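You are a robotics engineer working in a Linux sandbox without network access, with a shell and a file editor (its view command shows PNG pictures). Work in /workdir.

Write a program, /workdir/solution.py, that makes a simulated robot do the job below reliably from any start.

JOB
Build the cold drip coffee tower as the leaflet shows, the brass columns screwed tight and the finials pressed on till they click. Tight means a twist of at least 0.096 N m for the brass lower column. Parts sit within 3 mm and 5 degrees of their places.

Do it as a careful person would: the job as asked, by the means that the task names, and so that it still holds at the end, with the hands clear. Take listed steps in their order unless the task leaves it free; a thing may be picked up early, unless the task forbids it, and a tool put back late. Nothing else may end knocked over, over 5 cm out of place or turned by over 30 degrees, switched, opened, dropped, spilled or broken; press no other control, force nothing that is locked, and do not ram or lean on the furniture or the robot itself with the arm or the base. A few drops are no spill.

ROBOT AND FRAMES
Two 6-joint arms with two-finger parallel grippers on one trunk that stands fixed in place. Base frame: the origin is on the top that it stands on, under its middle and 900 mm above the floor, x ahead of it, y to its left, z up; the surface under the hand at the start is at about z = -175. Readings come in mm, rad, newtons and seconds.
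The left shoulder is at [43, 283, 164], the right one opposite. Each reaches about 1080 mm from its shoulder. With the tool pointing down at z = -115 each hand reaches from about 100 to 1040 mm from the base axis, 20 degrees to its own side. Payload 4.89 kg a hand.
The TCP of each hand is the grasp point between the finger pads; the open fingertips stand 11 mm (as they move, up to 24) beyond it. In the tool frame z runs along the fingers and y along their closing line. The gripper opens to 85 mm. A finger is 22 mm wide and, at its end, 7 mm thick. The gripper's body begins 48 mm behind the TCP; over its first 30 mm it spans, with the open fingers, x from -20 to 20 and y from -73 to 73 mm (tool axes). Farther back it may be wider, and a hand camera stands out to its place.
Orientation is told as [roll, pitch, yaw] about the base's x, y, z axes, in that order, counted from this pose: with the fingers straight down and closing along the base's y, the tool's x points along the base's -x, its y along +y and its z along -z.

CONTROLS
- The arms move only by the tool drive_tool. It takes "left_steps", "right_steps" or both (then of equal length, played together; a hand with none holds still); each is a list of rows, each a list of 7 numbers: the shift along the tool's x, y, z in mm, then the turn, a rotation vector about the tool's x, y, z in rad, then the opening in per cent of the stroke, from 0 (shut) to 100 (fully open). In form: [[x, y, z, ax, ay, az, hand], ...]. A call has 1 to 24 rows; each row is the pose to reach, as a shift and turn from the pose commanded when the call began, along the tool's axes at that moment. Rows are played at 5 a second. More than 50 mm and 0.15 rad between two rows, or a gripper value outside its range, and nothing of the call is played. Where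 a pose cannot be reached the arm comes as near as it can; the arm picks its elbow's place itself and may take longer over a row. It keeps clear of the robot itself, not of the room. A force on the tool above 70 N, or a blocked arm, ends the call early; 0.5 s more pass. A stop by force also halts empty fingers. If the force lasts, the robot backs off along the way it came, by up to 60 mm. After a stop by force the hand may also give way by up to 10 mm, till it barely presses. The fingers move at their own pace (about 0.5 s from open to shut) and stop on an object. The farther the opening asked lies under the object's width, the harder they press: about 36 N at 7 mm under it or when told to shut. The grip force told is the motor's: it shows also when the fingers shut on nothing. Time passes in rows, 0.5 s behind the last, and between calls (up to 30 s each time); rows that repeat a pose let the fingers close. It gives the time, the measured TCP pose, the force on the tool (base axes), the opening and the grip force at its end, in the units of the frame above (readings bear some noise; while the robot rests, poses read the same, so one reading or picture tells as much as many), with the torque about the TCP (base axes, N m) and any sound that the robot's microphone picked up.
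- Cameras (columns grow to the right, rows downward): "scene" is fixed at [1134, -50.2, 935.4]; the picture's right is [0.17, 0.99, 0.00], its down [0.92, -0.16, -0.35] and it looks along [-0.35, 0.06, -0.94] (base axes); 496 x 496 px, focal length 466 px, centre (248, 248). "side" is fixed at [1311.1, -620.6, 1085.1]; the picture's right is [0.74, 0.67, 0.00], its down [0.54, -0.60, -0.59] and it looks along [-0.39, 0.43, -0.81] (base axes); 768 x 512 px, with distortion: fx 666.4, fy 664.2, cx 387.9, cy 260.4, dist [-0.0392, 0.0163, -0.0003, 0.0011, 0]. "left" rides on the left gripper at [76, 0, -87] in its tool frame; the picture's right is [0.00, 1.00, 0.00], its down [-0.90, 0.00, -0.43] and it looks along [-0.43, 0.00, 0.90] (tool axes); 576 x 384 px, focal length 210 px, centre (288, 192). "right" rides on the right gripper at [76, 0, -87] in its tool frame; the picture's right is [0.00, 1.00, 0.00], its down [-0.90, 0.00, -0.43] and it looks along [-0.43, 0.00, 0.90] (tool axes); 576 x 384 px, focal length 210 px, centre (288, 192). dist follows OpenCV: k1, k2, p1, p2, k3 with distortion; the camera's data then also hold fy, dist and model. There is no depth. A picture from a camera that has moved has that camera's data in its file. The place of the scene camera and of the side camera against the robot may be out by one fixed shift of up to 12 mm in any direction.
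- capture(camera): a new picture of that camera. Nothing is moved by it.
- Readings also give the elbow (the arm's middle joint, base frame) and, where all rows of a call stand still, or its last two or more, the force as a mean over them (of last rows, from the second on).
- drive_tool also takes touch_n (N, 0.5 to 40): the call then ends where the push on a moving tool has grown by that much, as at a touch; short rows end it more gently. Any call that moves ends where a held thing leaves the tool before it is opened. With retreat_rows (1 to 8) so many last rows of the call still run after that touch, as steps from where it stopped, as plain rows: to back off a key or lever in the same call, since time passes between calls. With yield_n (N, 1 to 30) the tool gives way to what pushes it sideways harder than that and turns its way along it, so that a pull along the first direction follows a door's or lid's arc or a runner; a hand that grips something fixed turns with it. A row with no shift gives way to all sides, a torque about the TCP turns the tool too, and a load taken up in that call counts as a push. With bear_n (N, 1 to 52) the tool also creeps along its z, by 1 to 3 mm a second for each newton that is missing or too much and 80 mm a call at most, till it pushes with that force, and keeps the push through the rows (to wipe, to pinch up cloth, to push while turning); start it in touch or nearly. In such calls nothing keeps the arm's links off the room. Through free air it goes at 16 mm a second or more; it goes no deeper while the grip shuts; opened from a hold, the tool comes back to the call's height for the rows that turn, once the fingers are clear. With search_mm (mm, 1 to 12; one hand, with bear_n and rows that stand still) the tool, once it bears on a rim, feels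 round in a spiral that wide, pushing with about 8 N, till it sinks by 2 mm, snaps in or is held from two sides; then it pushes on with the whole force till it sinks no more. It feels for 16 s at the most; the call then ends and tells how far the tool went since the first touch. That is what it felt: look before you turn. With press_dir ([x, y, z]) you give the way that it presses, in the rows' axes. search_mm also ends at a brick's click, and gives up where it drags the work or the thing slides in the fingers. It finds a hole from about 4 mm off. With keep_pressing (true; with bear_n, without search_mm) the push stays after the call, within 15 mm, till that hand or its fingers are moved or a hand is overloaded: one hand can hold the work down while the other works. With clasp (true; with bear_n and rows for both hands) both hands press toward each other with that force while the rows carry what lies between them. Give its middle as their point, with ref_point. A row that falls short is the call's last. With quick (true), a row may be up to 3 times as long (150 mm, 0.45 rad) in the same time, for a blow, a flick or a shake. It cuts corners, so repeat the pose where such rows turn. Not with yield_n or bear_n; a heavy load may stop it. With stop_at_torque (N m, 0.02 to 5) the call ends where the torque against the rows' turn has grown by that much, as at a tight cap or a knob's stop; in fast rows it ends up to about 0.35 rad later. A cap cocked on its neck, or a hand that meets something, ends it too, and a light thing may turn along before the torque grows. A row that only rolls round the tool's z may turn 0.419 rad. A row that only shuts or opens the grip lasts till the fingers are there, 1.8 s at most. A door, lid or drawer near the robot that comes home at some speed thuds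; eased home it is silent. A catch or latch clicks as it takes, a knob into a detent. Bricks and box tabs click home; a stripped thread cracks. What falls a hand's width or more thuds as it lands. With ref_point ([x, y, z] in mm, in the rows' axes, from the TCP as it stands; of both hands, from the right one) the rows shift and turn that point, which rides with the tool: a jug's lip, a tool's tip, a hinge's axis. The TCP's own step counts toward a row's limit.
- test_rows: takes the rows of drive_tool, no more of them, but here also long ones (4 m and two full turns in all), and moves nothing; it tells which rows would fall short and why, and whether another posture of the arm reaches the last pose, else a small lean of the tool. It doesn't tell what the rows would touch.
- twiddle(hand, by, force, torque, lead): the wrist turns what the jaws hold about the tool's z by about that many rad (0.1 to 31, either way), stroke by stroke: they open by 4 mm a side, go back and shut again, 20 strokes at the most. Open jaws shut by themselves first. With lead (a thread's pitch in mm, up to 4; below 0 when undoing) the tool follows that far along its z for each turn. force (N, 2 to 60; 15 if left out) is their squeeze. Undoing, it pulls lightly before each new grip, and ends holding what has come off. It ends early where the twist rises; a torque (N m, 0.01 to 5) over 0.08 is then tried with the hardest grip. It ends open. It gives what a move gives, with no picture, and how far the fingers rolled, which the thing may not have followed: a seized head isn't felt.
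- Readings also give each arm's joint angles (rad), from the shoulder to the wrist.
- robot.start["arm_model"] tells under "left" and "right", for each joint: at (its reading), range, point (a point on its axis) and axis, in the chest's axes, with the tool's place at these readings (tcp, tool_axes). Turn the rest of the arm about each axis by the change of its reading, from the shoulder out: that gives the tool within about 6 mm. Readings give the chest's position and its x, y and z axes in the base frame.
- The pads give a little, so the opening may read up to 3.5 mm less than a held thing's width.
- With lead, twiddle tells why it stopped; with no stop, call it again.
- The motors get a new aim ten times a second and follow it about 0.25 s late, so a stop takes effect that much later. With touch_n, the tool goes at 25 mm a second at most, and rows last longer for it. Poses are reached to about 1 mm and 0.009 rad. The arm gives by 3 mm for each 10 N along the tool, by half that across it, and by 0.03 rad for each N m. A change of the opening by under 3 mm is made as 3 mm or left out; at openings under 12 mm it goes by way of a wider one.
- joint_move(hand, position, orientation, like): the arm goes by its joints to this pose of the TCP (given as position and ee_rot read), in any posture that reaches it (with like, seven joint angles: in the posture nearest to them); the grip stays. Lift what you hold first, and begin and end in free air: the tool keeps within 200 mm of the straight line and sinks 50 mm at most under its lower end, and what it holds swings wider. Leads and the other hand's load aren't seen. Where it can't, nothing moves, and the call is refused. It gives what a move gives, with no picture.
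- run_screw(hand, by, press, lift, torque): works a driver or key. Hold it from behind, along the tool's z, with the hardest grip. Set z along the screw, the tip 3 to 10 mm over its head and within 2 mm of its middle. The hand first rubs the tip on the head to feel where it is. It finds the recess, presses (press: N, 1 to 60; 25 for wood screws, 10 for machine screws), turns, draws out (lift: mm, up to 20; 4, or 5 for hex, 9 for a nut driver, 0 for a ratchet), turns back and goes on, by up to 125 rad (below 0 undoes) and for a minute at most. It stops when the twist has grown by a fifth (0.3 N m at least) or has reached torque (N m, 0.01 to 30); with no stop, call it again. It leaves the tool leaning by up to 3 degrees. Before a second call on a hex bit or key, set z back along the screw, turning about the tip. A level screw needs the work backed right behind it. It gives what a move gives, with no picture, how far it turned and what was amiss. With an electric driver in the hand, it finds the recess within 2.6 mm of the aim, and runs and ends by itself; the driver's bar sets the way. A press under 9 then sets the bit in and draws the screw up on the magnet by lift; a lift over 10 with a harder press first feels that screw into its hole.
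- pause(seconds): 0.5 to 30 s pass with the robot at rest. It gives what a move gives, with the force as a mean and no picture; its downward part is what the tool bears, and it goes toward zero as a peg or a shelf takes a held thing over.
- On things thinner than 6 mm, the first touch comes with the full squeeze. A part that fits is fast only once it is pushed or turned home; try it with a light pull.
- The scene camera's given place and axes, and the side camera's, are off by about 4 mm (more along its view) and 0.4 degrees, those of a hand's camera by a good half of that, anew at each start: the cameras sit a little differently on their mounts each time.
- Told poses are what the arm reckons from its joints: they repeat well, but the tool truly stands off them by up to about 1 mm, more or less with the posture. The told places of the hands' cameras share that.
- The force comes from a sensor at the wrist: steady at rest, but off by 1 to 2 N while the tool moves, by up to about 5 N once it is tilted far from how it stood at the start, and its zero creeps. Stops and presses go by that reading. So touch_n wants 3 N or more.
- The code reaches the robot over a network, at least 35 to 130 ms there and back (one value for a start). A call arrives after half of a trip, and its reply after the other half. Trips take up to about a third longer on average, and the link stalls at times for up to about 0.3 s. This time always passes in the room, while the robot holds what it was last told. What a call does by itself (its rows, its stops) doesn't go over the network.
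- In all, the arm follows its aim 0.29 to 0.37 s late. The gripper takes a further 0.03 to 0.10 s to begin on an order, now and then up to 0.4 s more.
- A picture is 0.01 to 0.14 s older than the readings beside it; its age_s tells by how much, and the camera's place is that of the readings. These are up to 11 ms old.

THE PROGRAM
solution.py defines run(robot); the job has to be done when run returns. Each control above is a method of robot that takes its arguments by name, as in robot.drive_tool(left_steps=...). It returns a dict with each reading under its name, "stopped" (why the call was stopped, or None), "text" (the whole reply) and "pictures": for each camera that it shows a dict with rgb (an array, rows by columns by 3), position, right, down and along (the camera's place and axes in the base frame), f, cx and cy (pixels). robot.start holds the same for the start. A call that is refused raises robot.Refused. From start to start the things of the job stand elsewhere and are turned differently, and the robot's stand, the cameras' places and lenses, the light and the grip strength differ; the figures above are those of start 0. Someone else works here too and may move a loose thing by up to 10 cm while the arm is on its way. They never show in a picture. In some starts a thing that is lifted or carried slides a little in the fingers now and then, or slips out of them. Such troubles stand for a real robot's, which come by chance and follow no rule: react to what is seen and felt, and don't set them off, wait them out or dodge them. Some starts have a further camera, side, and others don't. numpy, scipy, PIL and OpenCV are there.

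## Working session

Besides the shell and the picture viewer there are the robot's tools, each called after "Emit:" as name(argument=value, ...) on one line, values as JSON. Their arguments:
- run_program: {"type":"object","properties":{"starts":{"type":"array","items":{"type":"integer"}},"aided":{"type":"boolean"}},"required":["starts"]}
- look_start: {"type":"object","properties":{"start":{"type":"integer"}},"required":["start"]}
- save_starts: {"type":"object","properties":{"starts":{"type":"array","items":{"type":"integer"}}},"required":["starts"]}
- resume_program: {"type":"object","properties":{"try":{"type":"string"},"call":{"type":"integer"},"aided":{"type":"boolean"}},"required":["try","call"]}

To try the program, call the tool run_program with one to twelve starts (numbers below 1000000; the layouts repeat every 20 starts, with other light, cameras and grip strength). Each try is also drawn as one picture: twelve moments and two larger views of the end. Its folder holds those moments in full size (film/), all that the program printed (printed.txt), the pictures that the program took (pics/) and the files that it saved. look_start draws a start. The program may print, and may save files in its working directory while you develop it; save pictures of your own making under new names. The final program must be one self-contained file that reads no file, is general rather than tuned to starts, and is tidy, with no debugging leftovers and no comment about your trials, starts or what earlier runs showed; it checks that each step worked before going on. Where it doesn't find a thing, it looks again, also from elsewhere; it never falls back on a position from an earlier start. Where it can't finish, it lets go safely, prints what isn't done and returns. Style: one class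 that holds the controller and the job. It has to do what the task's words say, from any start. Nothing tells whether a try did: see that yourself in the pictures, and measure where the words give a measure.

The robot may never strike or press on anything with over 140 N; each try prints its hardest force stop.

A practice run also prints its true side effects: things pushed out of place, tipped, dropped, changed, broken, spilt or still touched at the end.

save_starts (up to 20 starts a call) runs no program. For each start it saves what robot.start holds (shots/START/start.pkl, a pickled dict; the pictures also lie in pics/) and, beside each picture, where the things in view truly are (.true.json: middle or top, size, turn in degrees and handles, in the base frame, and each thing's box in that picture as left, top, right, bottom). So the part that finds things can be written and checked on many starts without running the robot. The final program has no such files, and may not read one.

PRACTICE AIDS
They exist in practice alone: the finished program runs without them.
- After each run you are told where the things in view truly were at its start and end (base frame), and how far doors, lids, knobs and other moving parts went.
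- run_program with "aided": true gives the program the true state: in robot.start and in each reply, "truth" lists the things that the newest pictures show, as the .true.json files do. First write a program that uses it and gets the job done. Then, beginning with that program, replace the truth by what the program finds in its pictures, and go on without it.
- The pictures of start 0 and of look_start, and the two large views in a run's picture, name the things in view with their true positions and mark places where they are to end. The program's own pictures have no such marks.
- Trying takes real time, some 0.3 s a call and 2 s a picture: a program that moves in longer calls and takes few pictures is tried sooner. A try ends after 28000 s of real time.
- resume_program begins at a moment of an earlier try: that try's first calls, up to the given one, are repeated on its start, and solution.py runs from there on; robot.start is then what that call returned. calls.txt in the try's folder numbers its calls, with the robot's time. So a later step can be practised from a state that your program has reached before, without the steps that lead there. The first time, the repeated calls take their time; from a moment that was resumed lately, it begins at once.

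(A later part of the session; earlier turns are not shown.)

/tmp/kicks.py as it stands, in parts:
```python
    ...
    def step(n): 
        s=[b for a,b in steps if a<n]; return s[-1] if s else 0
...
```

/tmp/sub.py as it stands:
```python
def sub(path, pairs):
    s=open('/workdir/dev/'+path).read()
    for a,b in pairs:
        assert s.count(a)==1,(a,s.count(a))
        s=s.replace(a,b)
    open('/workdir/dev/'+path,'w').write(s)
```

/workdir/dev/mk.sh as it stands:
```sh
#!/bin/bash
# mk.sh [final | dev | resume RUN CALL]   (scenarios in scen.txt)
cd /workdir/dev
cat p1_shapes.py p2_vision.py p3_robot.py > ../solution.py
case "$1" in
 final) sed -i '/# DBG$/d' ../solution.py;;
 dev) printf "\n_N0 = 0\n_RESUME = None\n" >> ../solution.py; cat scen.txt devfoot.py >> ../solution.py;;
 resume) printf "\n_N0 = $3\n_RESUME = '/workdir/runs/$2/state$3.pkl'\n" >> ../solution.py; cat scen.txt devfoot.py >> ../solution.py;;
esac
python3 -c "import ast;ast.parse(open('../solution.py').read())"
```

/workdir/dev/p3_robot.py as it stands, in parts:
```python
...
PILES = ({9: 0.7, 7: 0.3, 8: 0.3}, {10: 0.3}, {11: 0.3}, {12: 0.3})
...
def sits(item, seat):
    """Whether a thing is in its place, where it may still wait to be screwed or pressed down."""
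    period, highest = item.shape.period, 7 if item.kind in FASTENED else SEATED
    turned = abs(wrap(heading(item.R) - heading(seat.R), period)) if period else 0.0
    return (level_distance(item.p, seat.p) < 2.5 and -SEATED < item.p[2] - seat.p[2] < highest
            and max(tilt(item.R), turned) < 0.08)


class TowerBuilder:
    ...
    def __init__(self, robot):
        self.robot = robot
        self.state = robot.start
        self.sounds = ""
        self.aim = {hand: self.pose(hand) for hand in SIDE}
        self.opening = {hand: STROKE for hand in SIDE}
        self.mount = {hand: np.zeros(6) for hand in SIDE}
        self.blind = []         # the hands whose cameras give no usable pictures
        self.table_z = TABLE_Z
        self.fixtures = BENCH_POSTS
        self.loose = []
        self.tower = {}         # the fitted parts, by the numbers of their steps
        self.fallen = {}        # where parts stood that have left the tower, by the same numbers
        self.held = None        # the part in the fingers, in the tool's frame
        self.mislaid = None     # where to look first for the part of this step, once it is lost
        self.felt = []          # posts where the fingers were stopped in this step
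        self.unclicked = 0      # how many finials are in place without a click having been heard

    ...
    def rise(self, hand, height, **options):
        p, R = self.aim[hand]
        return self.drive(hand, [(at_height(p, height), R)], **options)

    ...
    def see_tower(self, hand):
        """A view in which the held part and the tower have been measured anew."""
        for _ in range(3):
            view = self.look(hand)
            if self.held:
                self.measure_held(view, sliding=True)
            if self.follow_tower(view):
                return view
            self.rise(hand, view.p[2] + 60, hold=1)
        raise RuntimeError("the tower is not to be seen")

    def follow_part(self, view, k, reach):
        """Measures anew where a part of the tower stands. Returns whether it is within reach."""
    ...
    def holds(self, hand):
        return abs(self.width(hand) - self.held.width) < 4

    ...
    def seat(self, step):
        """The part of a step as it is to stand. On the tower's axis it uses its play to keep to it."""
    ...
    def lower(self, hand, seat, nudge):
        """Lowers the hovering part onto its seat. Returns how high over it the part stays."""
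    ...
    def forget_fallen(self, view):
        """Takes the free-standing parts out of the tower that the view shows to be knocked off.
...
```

```bash
cd /workdir && sed -n 520,913p dev/p3_robot.py
```

```text
            self.rise(hand, view.p[2] + 60, hold=1)
        raise RuntimeError("the tower is not to be seen")

    def follow_part(self, view, k, reach):
        """Measures anew where a part of the tower stands. Returns whether it is within reach."""
        item, share = follow(view, self.tower[k], 2, without(self.fitted(), self.tower[k]))
        print("  part", item.kind, item.p.round(1), (item.p - self.tower[k].p)[:2].round(1), round(heading(item.R), 3), round(share, 2))  # DBG
        there = share > 0.45 and level_distance(item.p, self.tower[k].p) < reach
        if there:
            self.tower[k] = item
        return there

    def measure_held(self, view, sliding):
        """Measures how the held part lies in the tool's frame: just after the grip its height
        is known, later on it may have slid along the pads or turned between them."""
        (x, y, z), none = view.R.T, np.zeros(3)
        before = moved(self.held, view.p, view.R, none)
        if sliding:
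            slides = np.arange(-4, min(HANDLING[before.kind].depth, 36) + 3)
            shifts, turns = grid(span(5, 1.0), [0], slides), np.outer(span(0.3, 0.05), y)
            freedoms = [(*0.5 * x, *none), (*4 * z, *none), (*none, *0.03 * y)]
        else:
            shifts, turns = grid(span(3, 1.0), [0], [0]), STILL
            freedoms = [(*2 * x, *none), (*none, *0.005 * y)]
        freedoms.append((*0.3 * y, *none))
        if before.shape.period:
            freedoms += [(*none, *0.03 * z), (*none, *0.005 * x)]
        item, share = settle([view], before, freedoms)
        far, far_share = settle([view], best_shift([view], before, shifts @ view.R.T, turns)[0], freedoms)
        if far_share > share + 0.1:
            item, share = far, far_share
        held = moved(item, -view.p @ view.R, view.R.T, none)
        print("  held", held.p.round(1), "was", self.held.p.round(1), "tilt", np.degrees(Rotation.from_matrix(held.R @ self.held.R.T).as_rotvec()).round(1), round(share, 2), "far" * (item is far))  # DBG
        if share > 0.6 and (not sliding or apart(view, before, item) > 1.0):
            self.held = held
        cover_thing(view, item)

    # ------------------------------------------------------------ taking a part

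    def holds(self, hand):
        return abs(self.width(hand) - self.held.width) < 4

    def best_grasp(self, hand, item):
        return roomiest(hand, grasps(item), self.obstacles(hand))

    def hover(self, hand, item, pose):
        """The height at which the hand is free over a thing."""
        highest = max(height_near(self.obstacles(hand), pose.p, 75), top_of(item) + 12)
        return highest + 15 + finger_reach(pose.opening)

    def take(self, hand, item, grasp):
        """Grips a loose part. Returns whether the fingers hold it."""
        p, R, hover = grasp.p, grasp.R, self.hover(hand, item, grasp)
        stop = self.travel(hand, at_height(p, hover), R, opening=grasp.opening, hold=1)
        seen = item  # DBG
        if hand not in self.blind:
            seen = self.spot(self.look(hand), item, 8)
            if seen.trust > TRUSTED:
                turned = seen.R @ item.R.T
                item, p, R = seen, seen.p + turned @ (p - item.p), turned @ R
            elif not item.examined:
                print("not there", item.kind, seen.trust)  # DBG
                return False
        print("take", item.kind, seen.p.round(1), round(float(seen.trust), 2), "yaw", round(yaw_of(R), 2), "lean", round(np.degrees(tilt(R @ TOOL_DOWN))), "room", round(grasp.room, 1), "cost", round(grasp.cost, 1), stop)  # DBG
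        stop = stop or self.drive(hand, [(at_height(p, hover), R)], pace=30)
        stop = stop or self.drive(hand, [(p, R)], pace=5, touch_n=5)
        here = self.pose(hand)[0]
        if np.linalg.norm(here - p) < 3:
            if stop:
                self.drive(hand, [(at_height(p, here[2] + 1), R)])
            self.grip(hand, 0)
            print("  width", self.width(hand), stop)  # DBG
            if abs(self.width(hand) - grasp.width) < 4:
                view = self.look(hand)
                self.held = moved(item, -view.p @ view.R, view.R.T, np.zeros(3))
                self.held.p[1] = (item.p - p) @ R[:, 1]
                self.held.hand, self.held.width = hand, grasp.width
                self.measure_held(view, sliding=False)
                return True
            self.grip(hand, grasp.opening)
        print("  missed", (here - p).round(1), stop)  # DBG
        for side in (-1, 1):
            x, y, z = here + R @ [0, side * (grasp.opening / 2 + 4), finger_reach(grasp.opening)]
            self.felt.append((x, y, 4.0, z + 3))
        self.rise(hand, max(hover, here[2]), pace=15)
        return False

    def lift(self, hand, item):
        """Raises a gripped part a little. A slanting shelf is first eased toward the level, since
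        it binds if it hangs on a column."""
        p, R = self.aim[hand]
        if item.kind == "shelf" and tilt(item.R) > UPRIGHT:
            ease, middle = turn(0.16 * unit(np.cross(item.R[:, 2], UP))), middle_of(item)
            self.drive(hand, [(middle + ease @ (p - middle) + 5 * UP, ease @ R)], pace=3)
        self.rise(hand, self.aim[hand][0][2] + 20, pace=10)

    def free_spot(self, hand, posts):
        """A place on the table nearby that has room for a part and for either hand over it."""
        def merit(spot):
            balls = [hand_balls(either, spot + 40 * UP, TOOL_DOWN, STROKE) for either in SIDE]
            room = clearance(np.vstack([*balls, (*spot + 70 * UP, 70)]), posts[1:], 20)
            return room - level_distance(spot, self.aim[hand][0]) / 30

        return max(grid(np.arange(440, 570, 30), np.arange(-300, 0, 30), [self.table_z]), key=merit)

    def put_aside(self, hand):
        """Stands what the fingers hold on a free spot, as upright as may be, and lets go of it.
        Returns it as it was left there, or None if it is lost."""
        self.grip(hand, 0)
        opening, left = self.width(hand) + 12, None
        if self.width(hand) > 4:
            posts = self.obstacles(hand)
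            poses = set_downs(self.held, self.width(hand), self.free_spot(hand, posts))
            pose = roomiest(hand, poses, posts)
            print("aside", pose.p.round(1), "yaw", round(yaw_of(pose.R), 2), "lean", round(np.degrees(tilt(pose.R @ TOOL_DOWN))), "part tilt", round(np.degrees(tilt(pose.R @ self.held.R)), 1), "room", round(pose.room, 1), "cost", round(pose.cost, 1))  # DBG
            if not self.travel(hand, pose.p + 70 * UP, pose.R, pace=30, hold=1):
                self.feel_down(hand, pose.p - 6 * UP, pose.R, 16)
                print("  down", (self.pose(hand)[0] - pose.p).round(1), self.width(hand))  # DBG
                self.rise(hand, self.pose(hand)[0][2] + 0.3, hold=1)
                left = moved(self.held, pose.p, pose.R, np.zeros(3))
            elif self.width(hand) > 4:
                raise RuntimeError(f"the {self.held.kind} cannot be put down")
            self.grip(hand, opening)
        self.held, self.mislaid = None, self.aim[hand][0]
        self.rise(hand, self.aim[hand][0][2] + 70, pace=10)
        return left

    def clear_away(self, hand, neighbour, item):
        """Puts a loose part aside that keeps the hand from another. Returns whether it has tried."""
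        others = without(self.loose, neighbour)
        self.loose, left = others + [item], None
        grasp = self.best_grasp(hand, neighbour)
        print("!! clear away", neighbour.kind, neighbour.p.round(), round(grasp.room, 1))  # DBG
        if grasp.room < CRAMPED:
            left = neighbour
        elif self.take(hand, neighbour, grasp):
            self.lift(hand, neighbour)
            left = self.put_aside(hand)
        self.loose, self.mislaid = others + [left] * bool(left), item.p
        return left is not neighbour

    def shove(self, hand, item):
        """Pushes a part clear of what it lies against, if the shut fingers can get behind it."""
        posts = self.obstacles(hand)
        pose = roomiest(hand, shoves(item, posts), posts)
        end, hover = pose.stances[-1][0], self.hover(hand, item, pose)
        print("!! shove", item.kind, pose.p.round(), end.round(), round(pose.room, 1), round(pose.cost, 1))  # DBG
        if pose.room < 0:
            return False
        self.park(OTHER[hand])
        if not (self.travel(hand, at_height(pose.p, hover), pose.R, opening=0, hold=1)
                or self.drive(hand, [(pose.p, pose.R), (end, pose.R)], pace=5, touch_n=6)):
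            self.drive(hand, [(end + 8 * unit(pose.p - end), pose.R)])
        self.mislaid = item.p + end - pose.p
        self.rise(hand, hover, pace=10)
        return True

    def make_room(self, hand, item, grasp):
        """Frees a part that the hand has no room to grip. Returns whether it has moved anything."""
        self.felt, balls = [], hand_balls(hand, grasp.p, grasp.R, grasp.opening)
        neighbours = [other for other in self.loose if clearance(balls, posts_of([other])) < 0]
        hands = dict.fromkeys([hand, reaching(OTHER[hand], middle_of(item), 80)])
        return (any(self.clear_away(hand, other, item) for other in neighbours)
                or any(self.shove(either, item) for either in hands))

    # ------------------------------------------------------------ putting it in place

    def seat(self, step):
        """The part of a step as it is to stand. On the tower's axis it uses its play to keep to it."""
        kind, under = step.kind, [self.tower[k] for k in step.carriers]
        p = np.mean([item.p for item in under], axis=0) + step.height * UP
        if len(under) == 3:
            bearings = np.array([bearing(item.p - p) for item in under])
            return thing(kind, p, spin(np.angle(np.exp(3j * bearings).sum()) / 3))
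        if step.stud is not None:
            return thing(kind, p + under[0].R @ column_places()[step.stud])
        off = at_height(self.tower[0].p - p, 0)
        distance = np.linalg.norm(off)
        return thing(kind, p + unit(off) * min(distance, 0.8) * (distance < 10))

    def placing_pose(self, seat, yaw):
        """The pose of the hand, near this yaw, that brings the held part to its seat."""
        how, R = HANDLING[seat.kind], tool_down(yaw)
        if seat.shape.period:
            R = spin(wrap(heading(seat.R) - heading(R @ self.held.R), seat.shape.period)) @ R
        return option(seat.p - R @ self.held.p, R, how.width, how.width + how.release, 2 * abs(yaw_of(R)))

    def carry(self, hand, step):
        """Brings the held part to hover over its seat. Returns why it stopped early, or None."""
        seat = self.seat(step)
        posts = posts_of([item for k, item in self.tower.items() if k not in step.carriers])
        pose = roomiest(hand, [self.placing_pose(seat, yaw) for yaw in span(1.05, 0.087)], posts, 12.0)
        hang = pose.p[2] - seat.p[2]
        hover = max(max(map(top_of, self.fitted())) + 15, seat.p[2] + HANDLING[seat.kind].entry + 40)
        print("carry", seat.kind, "yaw", round(yaw_of(pose.R), 2), "room", round(pose.room, 1))  # DBG
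        return self.travel(hand, at_height(pose.p, hover + hang), pose.R, pace=35, hold=1)

    def lower(self, hand, seat, nudge):
        """Lowers the hovering part onto its seat. Returns how high over it the part stays."""
        entry, (here, R) = HANDLING[seat.kind].entry, self.aim[hand]
        pose = self.placing_pose(seat, yaw_of(R))
        p, R = pose.p + pose.R[:, :2] @ nudge, pose.R
        end = -8 if seat.kind in FASTENED else 0.7
        stop = (self.drive(hand, [(at_height(p, here[2]), R)], pace=30)
                or self.feel_down(hand, p + end * UP, R, min(entry + 6, 27) - end))
        gap = self.pose(hand)[0][2] - p[2]
        print("  touch", stop and stop[:40], (self.pose(hand)[0] - p).round(1), self.state[hand + "_wrist_force"])  # DBG
        if self.holds(hand) and seat.kind not in FASTENED and 2 < gap < entry + 2:
            self.press(hand, 10, p[2] + 0.5)
            gap = self.pose(hand)[0][2] - p[2]
        if stop and gap < 7:
            self.drive(hand, [(p + (gap + 0.2) * UP, R)])
        return gap

    def twiddle(self, hand, way, torque):
        stop = self.act(self.robot.twiddle, hand=hand, by=25 * way, force=20, torque=torque,
                        lead=THREAD_PITCH * way)
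        self.aim[hand], self.opening[hand] = self.pose(hand), self.width(hand)
        print("  twiddle", self.state["fingers rolled"], stop, self.pose(hand)[0].round(1), self.width(hand))  # DBG
        return stop

    def screw(self, hand, gap):
        """Screws the held column down and tight. Returns whether it is; if not, it is undone."""
        floor, rolled = self.pose(hand)[0][2] - gap, 0.0
        for _ in range(3):
            stop = self.twiddle(hand, 1, TWIST)
            rolled += self.state["fingers rolled"]
            if stop:
                break
        if stop and "torque asked" in stop and (rolled > 14 or self.pose(hand)[0][2] < floor + 1.5):
            return True
        self.unscrew(hand)
        return False

    def unscrew(self, hand):
        for _ in range(4):
            self.twiddle(hand, -1, 3 * TWIST)
            if self.holds(hand):
                return self.grip(hand, 0)
        self.held = None
        raise RuntimeError("a brass column is stuck on its stud")

    def insert(self, hand, step):
        """Sets the held part in its place, a brass column screwed tight. Returns whether it sits."""
        for nudge in NUDGES:
            stop = self.carry(hand, step)
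            if not self.holds(hand):
                return False
            if stop:
                continue
            aimed, view = self.seat(step), self.see_tower(hand)
            if askew(self.held) > 2.5:
                return False
            for k in step.carriers:
                self.follow_part(view, k, 1.5)
            seat = self.seat(step)
            if level_distance(seat.p, aimed.p) > 15:
                continue
            gap = self.lower(hand, seat, nudge)
            if not self.holds(hand):
                return False
            if seat.kind == "brass column":
                if -SEATED < gap < 7 and self.screw(hand, gap):
                    return True
            elif -SEATED < gap < (5.5 if seat.kind == "finial" else SEATED):
                return True
            self.rise(hand, view.p[2], pace=15)
        return False

    def let_go(self, hand, seat):
        how = HANDLING[seat.kind]
        self.grip(hand, how.width + how.release)
        self.held, self.mislaid = None, seat.p
        self.rise(hand, max(map(top_of, self.fitted() + [seat])) + 8 + finger_reach(how.width), pace=10)

    def snap_on(self, hand, finial):
        """Presses on a finial with the shut fingertips until it clicks."""
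        p = finial.p + (finial.shape.height + finger_reach(0)) * UP
        R = tool_down(yaw_of(self.aim[hand][1]))
        self.travel(hand, p + 10 * UP, R, hold=1)
        self.grip(hand, 0)
        self.drive(hand, [(p - 3 * UP, R)], pace=2.5, touch_n=4)
        print("  top", (self.pose(hand)[0] - p).round(1))  # DBG
        self.press(hand, 55, p[2] - 4)
        self.rise(hand, p[2] + 10, pace=10)

    def confirm(self, hand, step, seat):
        """Takes a part that has been let go of into the tower if it is seen to be in its place."""
        self.rise(hand, self.aim[hand][0][2] + 25, opening=STROKE, hold=1)
        self.tower[step.number] = seat
        view = self.see_tower(hand)
        there = self.follow_part(view, step.number, 2.5)
        if not (self.snapped() if seat.kind == "finial" else there):
            del self.tower[step.number]
        if any(step.number in pile for pile in PILES):
            self.forget_fallen(view)

    def forget_fallen(self, view):
        """Takes the free-standing parts out of the tower that the view shows to be knocked off.
        In a pile, a part is in doubt only if the one named before it is gone."""
        for pile in PILES:
            for k, least in pile.items():
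                item = self.tower.get(k)
                others = without(self.things(), item)
                if not item or in_sight(view, item, others) < 0.3 or rated([view], item, others).trust > least:
                    break
                print("!! fallen", k, item.kind)  # DBG
                self.fallen[k] = self.tower.pop(k).p

    def knocked_off(self, hand, stray):
        """Whether a part that went astray has knocked others off the tower. It then has to wait."""
        self.loose.append(stray)
        view = self.look_at(hand, self.tower[0].p + 180 * UP, 150, -0.2)
        if self.follow_tower(view):
            self.forget_fallen(view)
        if not self.fallen:
            self.loose.pop()
        return bool(self.fallen)

    def attempt(self, step):
        """One try at a step of the leaflet. A part that lies badly, or beyond the hand that is to
        fit it, is only put aside."""
        seat, lost = self.seat(step), self.mislaid is not None
        item = self.find(seat)
        self.mislaid, seated = item.p, sits(item, seat)
        fitter = self.seeing(HANDLING[seat.kind].hand, at_height(seat.p, top_of(seat) + 15), 10)
        hand = fitter if seated else reaching(fitter, middle_of(item), 40)
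        self.park(OTHER[hand])
        if seated and item.kind != "brass column":
            if item.kind == "finial" and not self.snapped():
                self.snap_on(hand, item)
                self.unclicked += not self.snapped()
            self.tower[step.number] = moved(seat, at_height(item.p - seat.p, 0))
            return
        if lost and item.kind == "shelf" and self.knocked_off(hand, item):
            return
        grasp = self.best_grasp(hand, item)
        if grasp.room < CRAMPED and not seated and self.make_room(hand, item, grasp):
            return
        if not self.take(hand, item, grasp):
            return
        if seated:
            done = self.screw(hand, item.p[2] - seat.p[2])
        else:
            self.lift(hand, item)
            done = hand == fitter and askew(self.held) < 2.5 and self.holds(hand) and self.insert(hand, step)
        if not done:
            self.put_aside(hand)
            return
        seat = self.seat(step)
        self.let_go(hand, seat)
        if seat.kind == "finial":
            self.snap_on(hand, seat)
        self.confirm(hand, step, seat)

    def fit(self, step):
        """Does one step of the leaflet, beginning anew where the part is missed or lost."""
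        self.sounds, self.mislaid, self.felt = "", self.fallen.pop(step.number, None), []
        for _ in range(12):
            self.attempt(step)
            if step not in self.to_do()[:1]:
                return
        raise RuntimeError(f"the {step.kind} could not be brought to its place")

    def give_up(self, trouble):
        """Says what is not done and puts down what a hand still holds."""
        print(f"Stopped: {trouble}. Not fitted:", ", ".join(step.kind for step in self.to_do()))
        if self.held:
            hand = self.held.hand
            try:
                self.put_aside(hand)
            except (RuntimeError, self.robot.Refused):
                self.drive(hand, [(at_height(self.aim[hand][0], self.table_z), self.aim[hand][1])],
                           pace=5, touch_n=4)
                self.grip(hand, self.width(hand) + 12)

    def build(self):
        try:
            self.look_around()
            for _ in range(len(STEPS) + 6):
                if self.to_do():
                    self.fit(self.to_do()[0])
            if self.to_do():
                raise RuntimeError("parts keep falling off the tower")
            print(f"All parts are fitted, but {self.unclicked} of the finials did not click."
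                  if self.unclicked else "The tower is built.")
        except (RuntimeError, ValueError, self.robot.Refused) as trouble:
            self.give_up(trouble)
        for hand in SIDE:
            self.park(hand)


def run(robot):
    TowerBuilder(robot).build()
```

```bash
cd /workdir && cat dev/devfoot.py && ls runs/053_start252 | head -80 && tail -40 runs/053_start252/debug.txt | cut -c1-260
```

```text
# ================================================================ development harness
import pickle as _pk, time as _tm, traceback as _tb, sys as _sys, builtins as _bi
_LAY = [[669,-48],[684,-48],[715,-118],[659,-76],[730,-69],[779,-84],[757,-57],[748,-54],[672,-100],[708,-86],[713,-51],[775,-89],[713,-73],[768,-15],[665,1],[700,-113],[669,-132],[770,-23],[758,-55],[769,-95]]
_dbg = None
def print(*a, **k):
    _bi.print(*a, file=_dbg); _dbg.flush()
    if str(a[0]).startswith(('Stopped', 'The tower', 'A finial', '!!')): _bi.print(*a)
class _Proxy:
    def __init__(s, r):
        s._r = r; s.start = r.start; s.Refused = r.Refused; s.n = _N0; s.log = []; s.drop = None; s.b = None
    def raw(s, name, **kw):
        r = getattr(s._r, name)(**kw); s.n += 1
        s.log.append((s.n, name, kw, r))
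        extra = [l for l in r['text'].split('\n') if ('out of reach' in l or not l.startswith(('left', 'right', 'chest', 't:', 'fingers rolled', 'strokes'))) and name != 'capture' and 'changed by as much' not in l]
        if extra: print('      #%d' % s.n, name, [e[:130] for e in extra])
        if name == 'capture':
            print('      pic #%d' % s.n)
            b = s.b; lite = lambda t: (t.kind, t.p, t.R)
            r['_known'] = dict(tower=[lite(t) for t in b.fitted()], keys=list(b.tower), loose=[lite(t) for t in b.loose], held=b.held and lite(b.held), mount=dict(b.mount), table_z=b.table_z)
        return r
    def __getattr__(s, name):
        def call(**kw):
            if name == 'drive_tool' and s.drop is not None:
                key = [k for k in kw if k.endswith('_steps')][0]; rows = kw[key]; k = int(s.drop * (len(rows) - 1)); s.drop = None
                wide = min(100, (s.b.width(key[:-6]) + 10) / .85)
                rows = rows[:k] + [r[:6] + [wide] for r in (rows[k:] + rows[-1:])[:2]]
                s.raw(name, **{key: rows[:24]})
                r = dict(s.raw(name, **{key: [[0] * 7]})); r['stopped'] = 'harness drop'
                print('!! dropped at', r[key[:-6] + '_position'], 'call', s.n)
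                return r
            return s.raw(name, **kw)
        return call
def run(robot):
    global _dbg
    _dbg = open('debug.txt', 'w')
    px = _Proxy(robot); b = px.b = TowerBuilder(px); t0 = _tm.time(); c0 = _tm.process_time()
    base = [t['centre'][:2] for t in robot.start.get('truth', []) if 'base' in t['name']]
    lay = int(np.argmin(np.linalg.norm(np.array(_LAY) - base[0], axis=1))) if base else -1
    scen = dict(_SCEN.get(lay if not _RESUME else 'resume', {})); print('!! layout', lay, scen)
    keep = ('blind', 'aim', 'opening', 'mount', 'table_z', 'fixtures', 'loose', 'tower', 'fallen', 'held', 'mislaid', 'felt', 'sounds')
    old = {k: getattr(b, k) for k in ('fit', 'attempt', 'carry', 'confirm', 'screw', 'calibrate', 'survey', 'park')}
    def fit(step):
        print('--- step', step.number, step.kind, 'call', px.n, 't', b.state['t'], 'real %.0f cpu %.0f' % (_tm.time() - t0, _tm.process_time() - c0))
        if step.number > scen.get('stop', 99): raise RuntimeError('dev stop')
        b.tries = 0
        old['fit'](step)
        if b.tries > 1: print('!! step', step.number, step.kind, 'took', b.tries, 'attempts')
    def attempt(step):
        b.tries += 1; b.now = step.number
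        _pk.dump({k: vars(b)[k] for k in keep}, open('state%d.pkl' % px.n, 'wb'))
        print(' -- attempt', b.tries, 'call', px.n)
        return old['attempt'](step)
    def carry(hand, step):
        if isinstance(scen.get(step.number), float): px.drop = scen.pop(step.number)
        return old['carry'](hand, step)
    def confirm(hand, step, seat):
        k = step.number; old['confirm'](hand, step, seat)
        if isinstance(scen.get(k), tuple) and k in b.tower:
            d = np.array(scen.pop(k)); item = b.tower[k]; g = b.best_grasp(hand, item)
            if b.take(hand, item, g):
                p, R = b.aim[hand]; b.drive(hand, [(p + 10 * UP, R), (p + 10 * UP + d, R)], pace=5); b.let_go(hand, seat); b.rise(hand, p[2] + 80)
                print('!! misplaced', [(t['centre'], t['tilt']) for t in b.state.get('truth', []) if 'spreader' in t['name']])
        if scen.get(k) == 'unconfirm' and k in b.tower:
            scen.pop(k); del b.tower[k]
    def screw(hand, gap):
        k = b.now; ok = old['screw'](hand, gap)
        if scen.get(k) == 'torque':
            b.grip(hand, 0); r = px.raw('pause', seconds=1); print('!! torque0', r[hand + '_ft_torque'], r[hand + '_ee_rot'])
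            sign = -1
            for i in range(12):
                p, R = b.aim[hand]; b.drive(hand, [(p, R @ turn([0, 0, sign * 0.012]))], hold=2)
                print('!! torque', i, b.state[hand + '_ft_torque'], b.state[hand + '_ee_rot'])
        if scen.get(k) == 'unscrew':
            scen.pop(k); b.unscrew(hand); return False
        return ok
    b.fit, b.attempt, b.carry, b.confirm, b.screw = fit, attempt, carry, confirm, screw
    try:
        if _RESUME:
            vars(b).update(_pk.load(open(_RESUME, 'rb')))
            for t in b.things(): t.shape = SHAPES[t.kind]
            if isinstance(b.mislaid, str): b.mislaid = b.aim[b.mislaid][0]
            step = b.to_do()[0]; b.tries = 0
            for _ in range(10):
                if step in b.to_do()[:1]: b.attempt(step)
            if step in b.to_do()[:1]: raise RuntimeError('resume failed')
            for _ in range(25):
                if b.to_do(): b.fit(b.to_do()[0])
            for h in SIDE: b.park(h)
        else:
            b.build()
    except Exception:
        print('!!', _tb.format_exc())
    print('!! end call', px.n, 'sim %.0f real %.0f cpu %.0f' % (b.state['t'], _tm.time() - t0, _tm.process_time() - c0))
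    _pk.dump((robot.start, px.log), open('log.pkl', 'wb'))
calls.txt
debug.txt
film
film.png
log.pkl
pics
printed.txt
solution.py
state104.pkl
state133.pkl
state149.pkl
state158.pkl
state188.pkl
state202.pkl
state231.pkl
state247.pkl
state263.pkl
state279.pkl
state295.pkl
state311.pkl
state326.pkl
state33.pkl
state351.pkl
state52.pkl
state71.pkl
state90.pkl
      pic #357
      pic #359
      pic #361
  examined shelf [783.5  26.4 -28. ] tilt 74.5 az -13 bottom -99.8 trust 0.26 5 views
      pic #363
  stock valve [ 810.   129.2 -171. ] 0.77
  hunches [([806.0, 26.0, -163.0], 10, 0.79, 30), ([805.0, 25.0, -160.0], 11, 0.77, 29), ([800.0, 21.0, -148.0], 13, 0.73, 30), ([800.0, 21.0, -148.0], 13, 0.71, 30), ([800.0, 21.0, -147.0], 53, 0.58, 19)]
      pic #365
      pic #367
      pic #369
      pic #371
      pic #373
  examined shelf [ 804.7   24.5 -158.7] tilt 10.7 az 16 bottom -175.5 trust 0.83 5 views
      pic #375
  tower [-0.   0.2  0. ] 0.004 0.67
      pic #377
take shelf [ 803.5   24.3 -162.6] 0.84 yaw -1.65 lean 11 room 10.0 cost 3.3 None
  width 24.0 None
      pic #382
  held [-0.  27.7 23. ] was [ 0.6 28.  23. ] tilt [-0.2 -0.1  0.2] 0.76 
carry shelf yaw -0.63 room 12.0
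      pic #385
  held [-0.1 27.6 28.6] was [-0.  27.7 23. ] tilt [ 0.2 -0.1  0.1] 0.84 far
  tower [ 0.3 -0.   0. ] -0.006 0.64
  part black column [ 734.8 -129.6  -52. ] [-2. -2.] -0.003 0.0
  part black column [750.6 -24.1 -52. ] [1.9 0.2] -0.004 0.36
  part black column [649.1 -65.1 -52. ] [-4.8  0.6] -0.012 0.58
      #388 drive_tool ['heard: thud']
  touch None [-0.1 -0.4  0.7] [0.5, 0.3, -0.1]
      pic #392
  tower [1.6 5.1 0. ] 0.075 0.24
  tower moved [ 717.7  -64.1 -175. ] 0.0 0.26
      pic #394
  tower [0.8 5.7 0. ] 0.087 0.29
  tower moved [ 717.3  -64.5 -175. ] 0.0 0.28
      pic #396
  tower [1.2 5.7 0. ] 0.077 0.37
  tower moved [ 714.1  -66.3 -175. ] 0.0 0.34
Stopped: the tower is not to be seen. Not fitted: finial, finial, finial, chamber, valve, lid
!! end call 398 sim 1200 real 1656 cpu 384
```

```bash
cd /workdir && cat /tmp/sub.py; cp dev/p3_robot.py dev/p3_v053.txt; cp dev/p2_vision.py dev/p2_v053.txt; cp dev/p1_shapes.py dev/p1_v053.txt
python3 - <<'EOF'
exec(open('/tmp/sub.py').read())
sub('p3_robot.py', [
('''        """A view in which the held part and the tower have been measured anew."""''',
 '''        """A view in which the held part and the tower have been measured anew, or None."""'''),
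('''            self.rise(hand, view.p[2] + 60, hold=1)
        raise RuntimeError("the tower is not to be seen")
''', '''            self.rise(hand, view.p[2] + 60, hold=1)
        return None
'''),
('''        """Sets the held part in its place, a brass column screwed tight. Returns whether it sits."""
''', '''        """Sets the held part in its place, a brass column screwed tight. Returns whether it sits.
        A shelf is taken off again if something is heard to fall from under it."""
'''),
('''            aimed, view = self.seat(step), self.see_tower(hand)
''', '''            aimed, view = self.seat(step), self.see_tower(hand)
            if not view:
                raise RuntimeError("the tower is not to be seen")
'''),
('''            gap = self.lower(hand, seat, nudge)
            if not self.holds(hand):
                return False
''', '''            self.sounds = ""
            gap = self.lower(hand, seat, nudge)
            if not self.holds(hand):
                return False
            if seat.kind == "shelf" and "thud" in self.sounds:
                self.rise(hand, view.p[2], pace=5)
                return False
'''),
('''        there = self.follow_part(view, step.number, 2.5)
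''', '''        there = view and self.follow_part(view, step.number, 2.5)
'''),
('''        if any(step.number in pile for pile in PILES):
            self.forget_fallen(view)
''', '''        if view and any(step.number in pile for pile in PILES):
            self.forget_fallen(view)
'''),
])
EOF
dev/mk.sh resume 053_start252 351 && echo ok
```

```text
def sub(path, pairs):
    s=open('/workdir/dev/'+path).read()
    for a,b in pairs:
        assert s.count(a)==1,(a,s.count(a))
        s=s.replace(a,b)
    open('/workdir/dev/'+path,'w').write(s)
ok
```

Emit:
resume_program(try="053_start252", call=351)

```text
start 252: the program ran to its end; ended at 2449 s after 464 calls; force stops 0; side effects: ct upper1 on the floor; picture: runs/054_start252/film.png
truly, at the start (base frame, mm): coffee tower base middle [713.0, -73.0, -159.0], turned -157.0 degrees; small coffee carafe middle [627.0, 335.0, -138.0], turned 80.0 degrees; carafe funnel middle [744.0, -378.0, -161.0], turned 11.0 degrees; black upper column middle [675.0, -425.0, -122.0], turned 90.0 degrees; black upper column middle [675.0, -340.0, -122.0], turned 90.0 degrees; black upper column middle [675.0, -255.0, -122.0], turned 90.0 degrees; walnut tower shelf middle [617.0, 195.0, -155.0], turned 80.0 degrees; walnut tower shelf middle [779.0, 277.0, -155.0], turned 80.0 degrees; amber grounds cup middle [701.0, 322.0, -141.0], turned 80.0 degrees; white filter disc middle [820.0, -425.0, -155.0], turned 90.0 degrees; steel drip spreader middle [820.0, -340.0, -159.0], turned 90.0 degrees; blue water chamber middle [739.0, 142.0, -136.0], turned 80.0 degrees; red drip valve middle [811.0, 129.0, -149.0], turned 80.0 degrees; walnut chamber lid middle [820.0, -255.0, -158.0], turned 90.0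 degrees; brass lower column middle [605.0, -425.0, -113.0], turned 90.0 degrees; brass lower column middle [605.0, -340.0, -113.0], turned 90.0 degrees
truly, at the end (base frame, mm): coffee tower base middle [713.0, -73.0, -159.0], turned -156.0 degrees; small coffee carafe middle [713.0, -73.0, -122.0], turned 75.0 degrees; carafe funnel middle [713.0, -72.0, -88.0], turned 6.0 degrees; black upper column middle [654.0, -66.0, -3.0], turned 84.0 degrees; black upper column middle [1011.0, -250.0, -891.0], turned 105.0 degrees; black upper column middle [737.0, -128.0, -3.0], turned 107.0 degrees; walnut tower shelf middle [699.0, -70.0, -56.0], turned 84.0 degrees; walnut tower shelf middle [508.0, -90.0, -171.0], turned 124.0 degrees; amber grounds cup middle [715.0, -71.0, -36.0], turned 79.0 degrees; white filter disc middle [715.0, -70.0, -32.0], turned 89.0 degrees; steel drip spreader middle [714.0, -72.0, -1.0], turned 86.0 degrees; blue water chamber middle [739.0, 142.0, -136.0], turned 80.0 degrees; red drip valve middle [811.0, 129.0, -149.0], turned 80.0 degrees; walnut chamber lid middle [820.0, -255.0, -158.0], turned 90.0 degrees; brass lower column middle [654.0, -66.0, -97.0], turned 95.0 degrees; brass lower column middle [749.0, -24.0, -97.0], turned 97.0 degrees
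!! layout -1 {}
!! fallen 11 black column
!! Traceback (most recent call last):
  File "solution.py", line 1906, in run
    if b.to_do(): b.fit(b.to_do()[0])
                  ~~~~~^^^^^^^^^^^^^^
  File "solution.py", line 1865, in fit
    old['fit'](step)
    ~~~~~~~~~~^^^^^^
  File "solution.py", line 1779, in fit
    self.attempt(step)
    ~~~~~~~~~~~~^^^^^^
  File "solution.py", line 1871, in attempt
    return old['attempt'](step)
           ~~~~~~~~~~~~~~^^^^^^
  File "solution.py", line 1743, in attempt
    item = self.find(seat)
  File "solution.py", line 1379, in find
    return self.search(seat, self.mislaid)
           ~~~~~~~~~~~^^^^^^^^^^^^^^^^^^^^
  File "solution.py", line 1373, in search
    raise RuntimeError(f"the {seat.kind} is not to be found")
RuntimeError: the black column is not to be found

!! end call 815 sim 2448 real 2216 cpu 768
```

View /workdir/runs/054_start252/film.png

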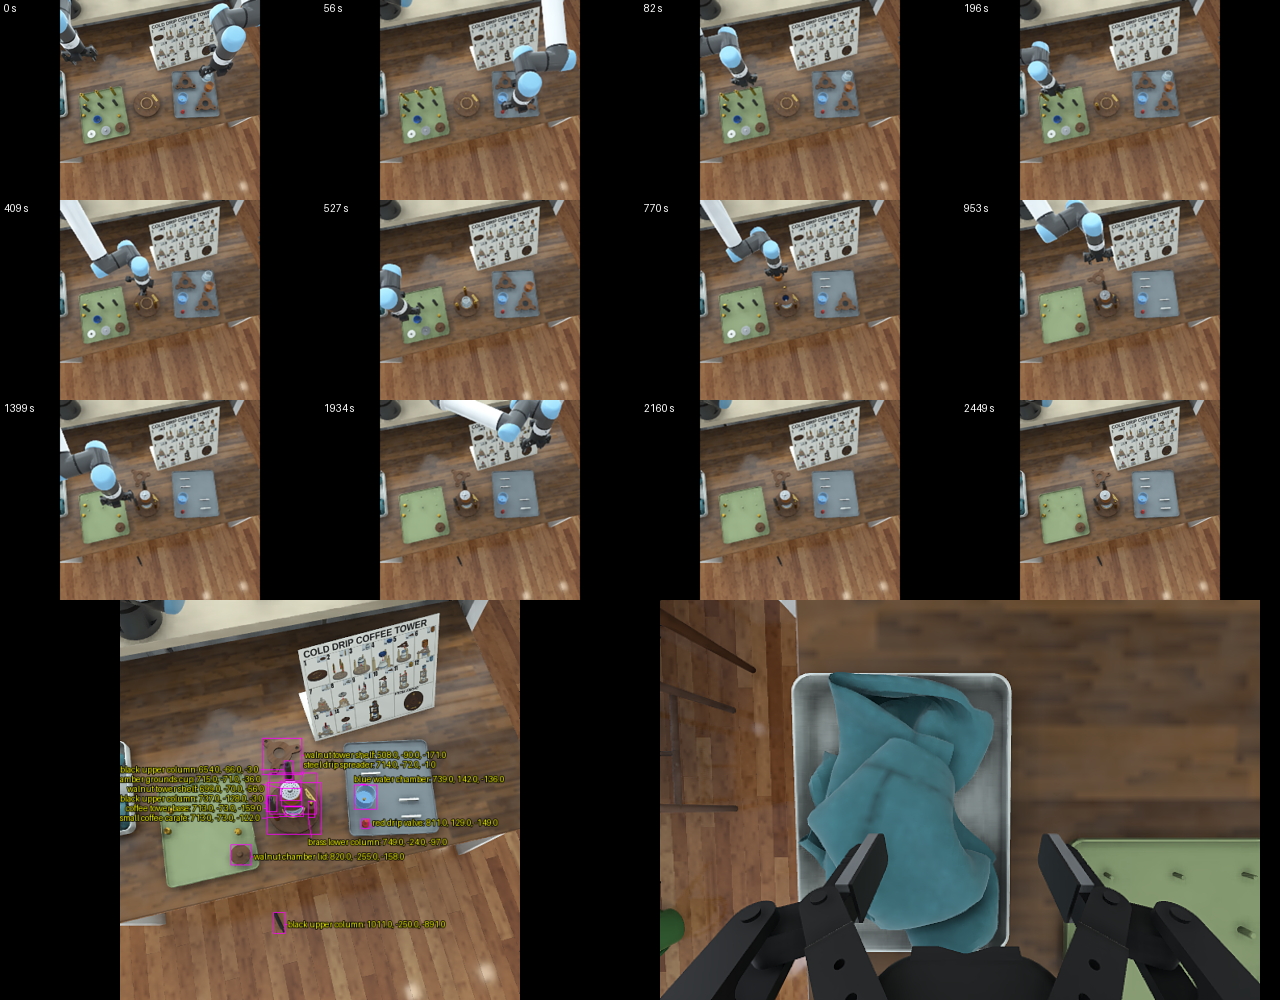

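```bash
cd /workdir && grep -v "pic #" runs/054_start252/debug.txt | cut -c1-200 | sed -n 1,45p
```

```text
!! layout -1 {}
 -- attempt 1 call 351
  examined shelf [783.5  20.7 -32.1] tilt 73.6 az -13 bottom -103.4 trust 0.25 5 views
  stock valve [ 809.8  128.7 -171. ] 0.82
  hunches [([806.0, 26.0, -162.0], 10, 0.8, 31), ([808.0, 27.0, -166.0], 9, 0.79, 30), ([800.0, 22.0, -149.0], 13, 0.76, 30), ([798.0, 20.0, -143.0], 14, 0.73, 28), ([797.0, 18.0, -135.0], 66, 0.55, 2
  examined shelf [ 804.7   24.5 -158.5] tilt 10.7 az 16 bottom -175.4 trust 0.8 5 views
  tower [0.1 0.2 0. ] 0.004 0.64
take shelf [ 803.3   24.3 -162.5] 0.86 yaw -1.65 lean 11 room 10.0 cost 3.3 None
  width 24.0 None
  held [-0.5 27.7 23.6] was [-0.3 28.  23.6] tilt [-0.1 -0.1 -0.6] 0.82 
carry shelf yaw -0.65 room 12.0
      #384 drive_tool ['heard: thud, thud, thud']
aside [ 529.6 -117.7 -149.4] yaw 0.0 lean 0 part tilt 0.3 room 6.0 cost 1.9
      #387 drive_tool ['stopped in row 12 (right hand): the held thing left the tool; the commanded pose is now the measured one']
  down [ 0.1 -0.5  9. ] 0.0
 -- attempt 2 call 390
  hunches [([520.0, -81.0, -170.0], 2, 0.79, 58), ([520.0, -81.0, -171.0], 1, 0.79, 58), ([520.0, -81.0, -171.0], 1, 0.79, 58), ([520.0, -81.0, -167.0], 4, 0.78, 58), ([519.0, -81.0, -164.0], 18, 0.64
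  examined shelf [ 519.7  -80.8 -171.1] tilt 0.0 az 123 bottom -175.1 trust 0.73 5 views
  tower [0.3 0.1 0. ] -0.003 0.56
!! fallen 11 black column
--- step 11 black column call 404 t 1256.3 real 411 cpu 172
 -- attempt 1 call 404
  examined black column [698.2 -30.6 -60.9] tilt 90.0 az -157 bottom -69.6 trust 0.0 5 views
  hunches [([813.0, -214.0, -162.0], 90, 0.64, 7), ([803.0, -214.0, -162.0], 90, 0.56, 5), ([803.0, -194.0, -162.0], 90, 0.45, 3), ([830.0, -214.0, -162.0], 90, 0.47, 2), ([716.0, -130.0, -43.0], 90, 
  examined black column [ 785.5 -212.4 -168.1] tilt 90.0 az -180 bottom -176.9 trust 0.33 5 views
  examined black column [ 793.4 -195.5 -165.7] tilt 90.0 az -180 bottom -174.4 trust 0.32 5 views
  examined black column [ 817.3 -212.6 -167.5] tilt 90.0 az 0 bottom -176.3 trust 0.37 5 views
  hunches [([678.0, -196.0, -162.0], 90, 0.36, 3), ([659.0, -195.0, -162.0], 90, 0.35, 3)]
  examined black column [ 692.9 -195.5 -161. ] tilt 90.0 az 0 bottom -169.8 trust 0.28 5 views
  examined black column [ 666.  -195.  -161.6] tilt 90.0 az -180 bottom -170.4 trust 0.31 5 views
  hunches [([768.0, 259.0, -123.0], 0, 0.35, 4), ([765.0, -91.0, -43.0], 90, 0.4, 3), ([759.0, -78.0, -29.0], 90, 0.39, 3), ([787.0, 91.0, -162.0], 90, 0.37, 0)]
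  examined black column [ 757.9  259.3 -162.4] tilt 90.0 az -100 bottom -171.1 trust 0.0 4 views
  examined black column [740.3 -87.7 -60.2] tilt 90.0 az 84 bottom -69.0 trust 0.0 5 views
  examined black column [ 736.1 -102.1  -30.4] tilt 111.6 az 94 bottom -51.9 trust 0.0 5 views
  hunches [([749.0, -195.0, -162.0], 90, 0.41, 1), ([732.0, -195.0, -162.0], 90, 0.38, 0)]
  examined black column [ 744.3 -212.1 -136.2] tilt 90.0 az 0 bottom -145.0 trust 0.08 4 views
  examined black column [ 729.7 -211.8 -136.2] tilt 90.0 az 0 bottom -144.9 trust 0.04 4 views
  hunches [([697.0, 105.0, -123.0], 0, 0.39, 1), ([683.0, 109.0, -162.0], 90, 0.38, 1), ([753.0, 97.0, -162.0], 90, 0.38, 1), ([479.0, 240.0, -123.0], 0, 0.36, 0), ([652.0, -23.0, -146.0], 90, 0.37, -
  examined black column [ 691.4  108.5 -167. ] tilt 90.0 az 170 bottom -175.8 trust 0.34 5 views
  examined black column [ 653.   115.5 -167.2] tilt 90.0 az 170 bottom -176.0 trust 0.32 5 views
  examined black column [ 788.7   90.7 -160.5] tilt 90.0 az -10 bottom -169.3 trust 0.29 5 views
  hunches [([753.0, -53.0, -43.0], 90, 0.39, 10), ([663.0, -484.0, -162.0], 90, 0.46, 6), ([746.0, -83.0, -29.0], 90, 0.37, 6), ([644.0, -484.0, -162.0], 90, 0.41, 2), ([648.0, -196.0, -162.0], 90, 0.
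  examined black column [741.7 -43.6 -59.9] tilt 102.0 az 96 bottom -75.0 trust 0.0 5 views
  examined black column [ 632.8 -483.8 -161.7] tilt 90.0 az 0 bottom -170.4 trust 0.27 5 views
  examined black column [ 619.3 -483.7 -165. ] tilt 90.0 az 0 bottom -173.7 trust 0.31 5 views
```

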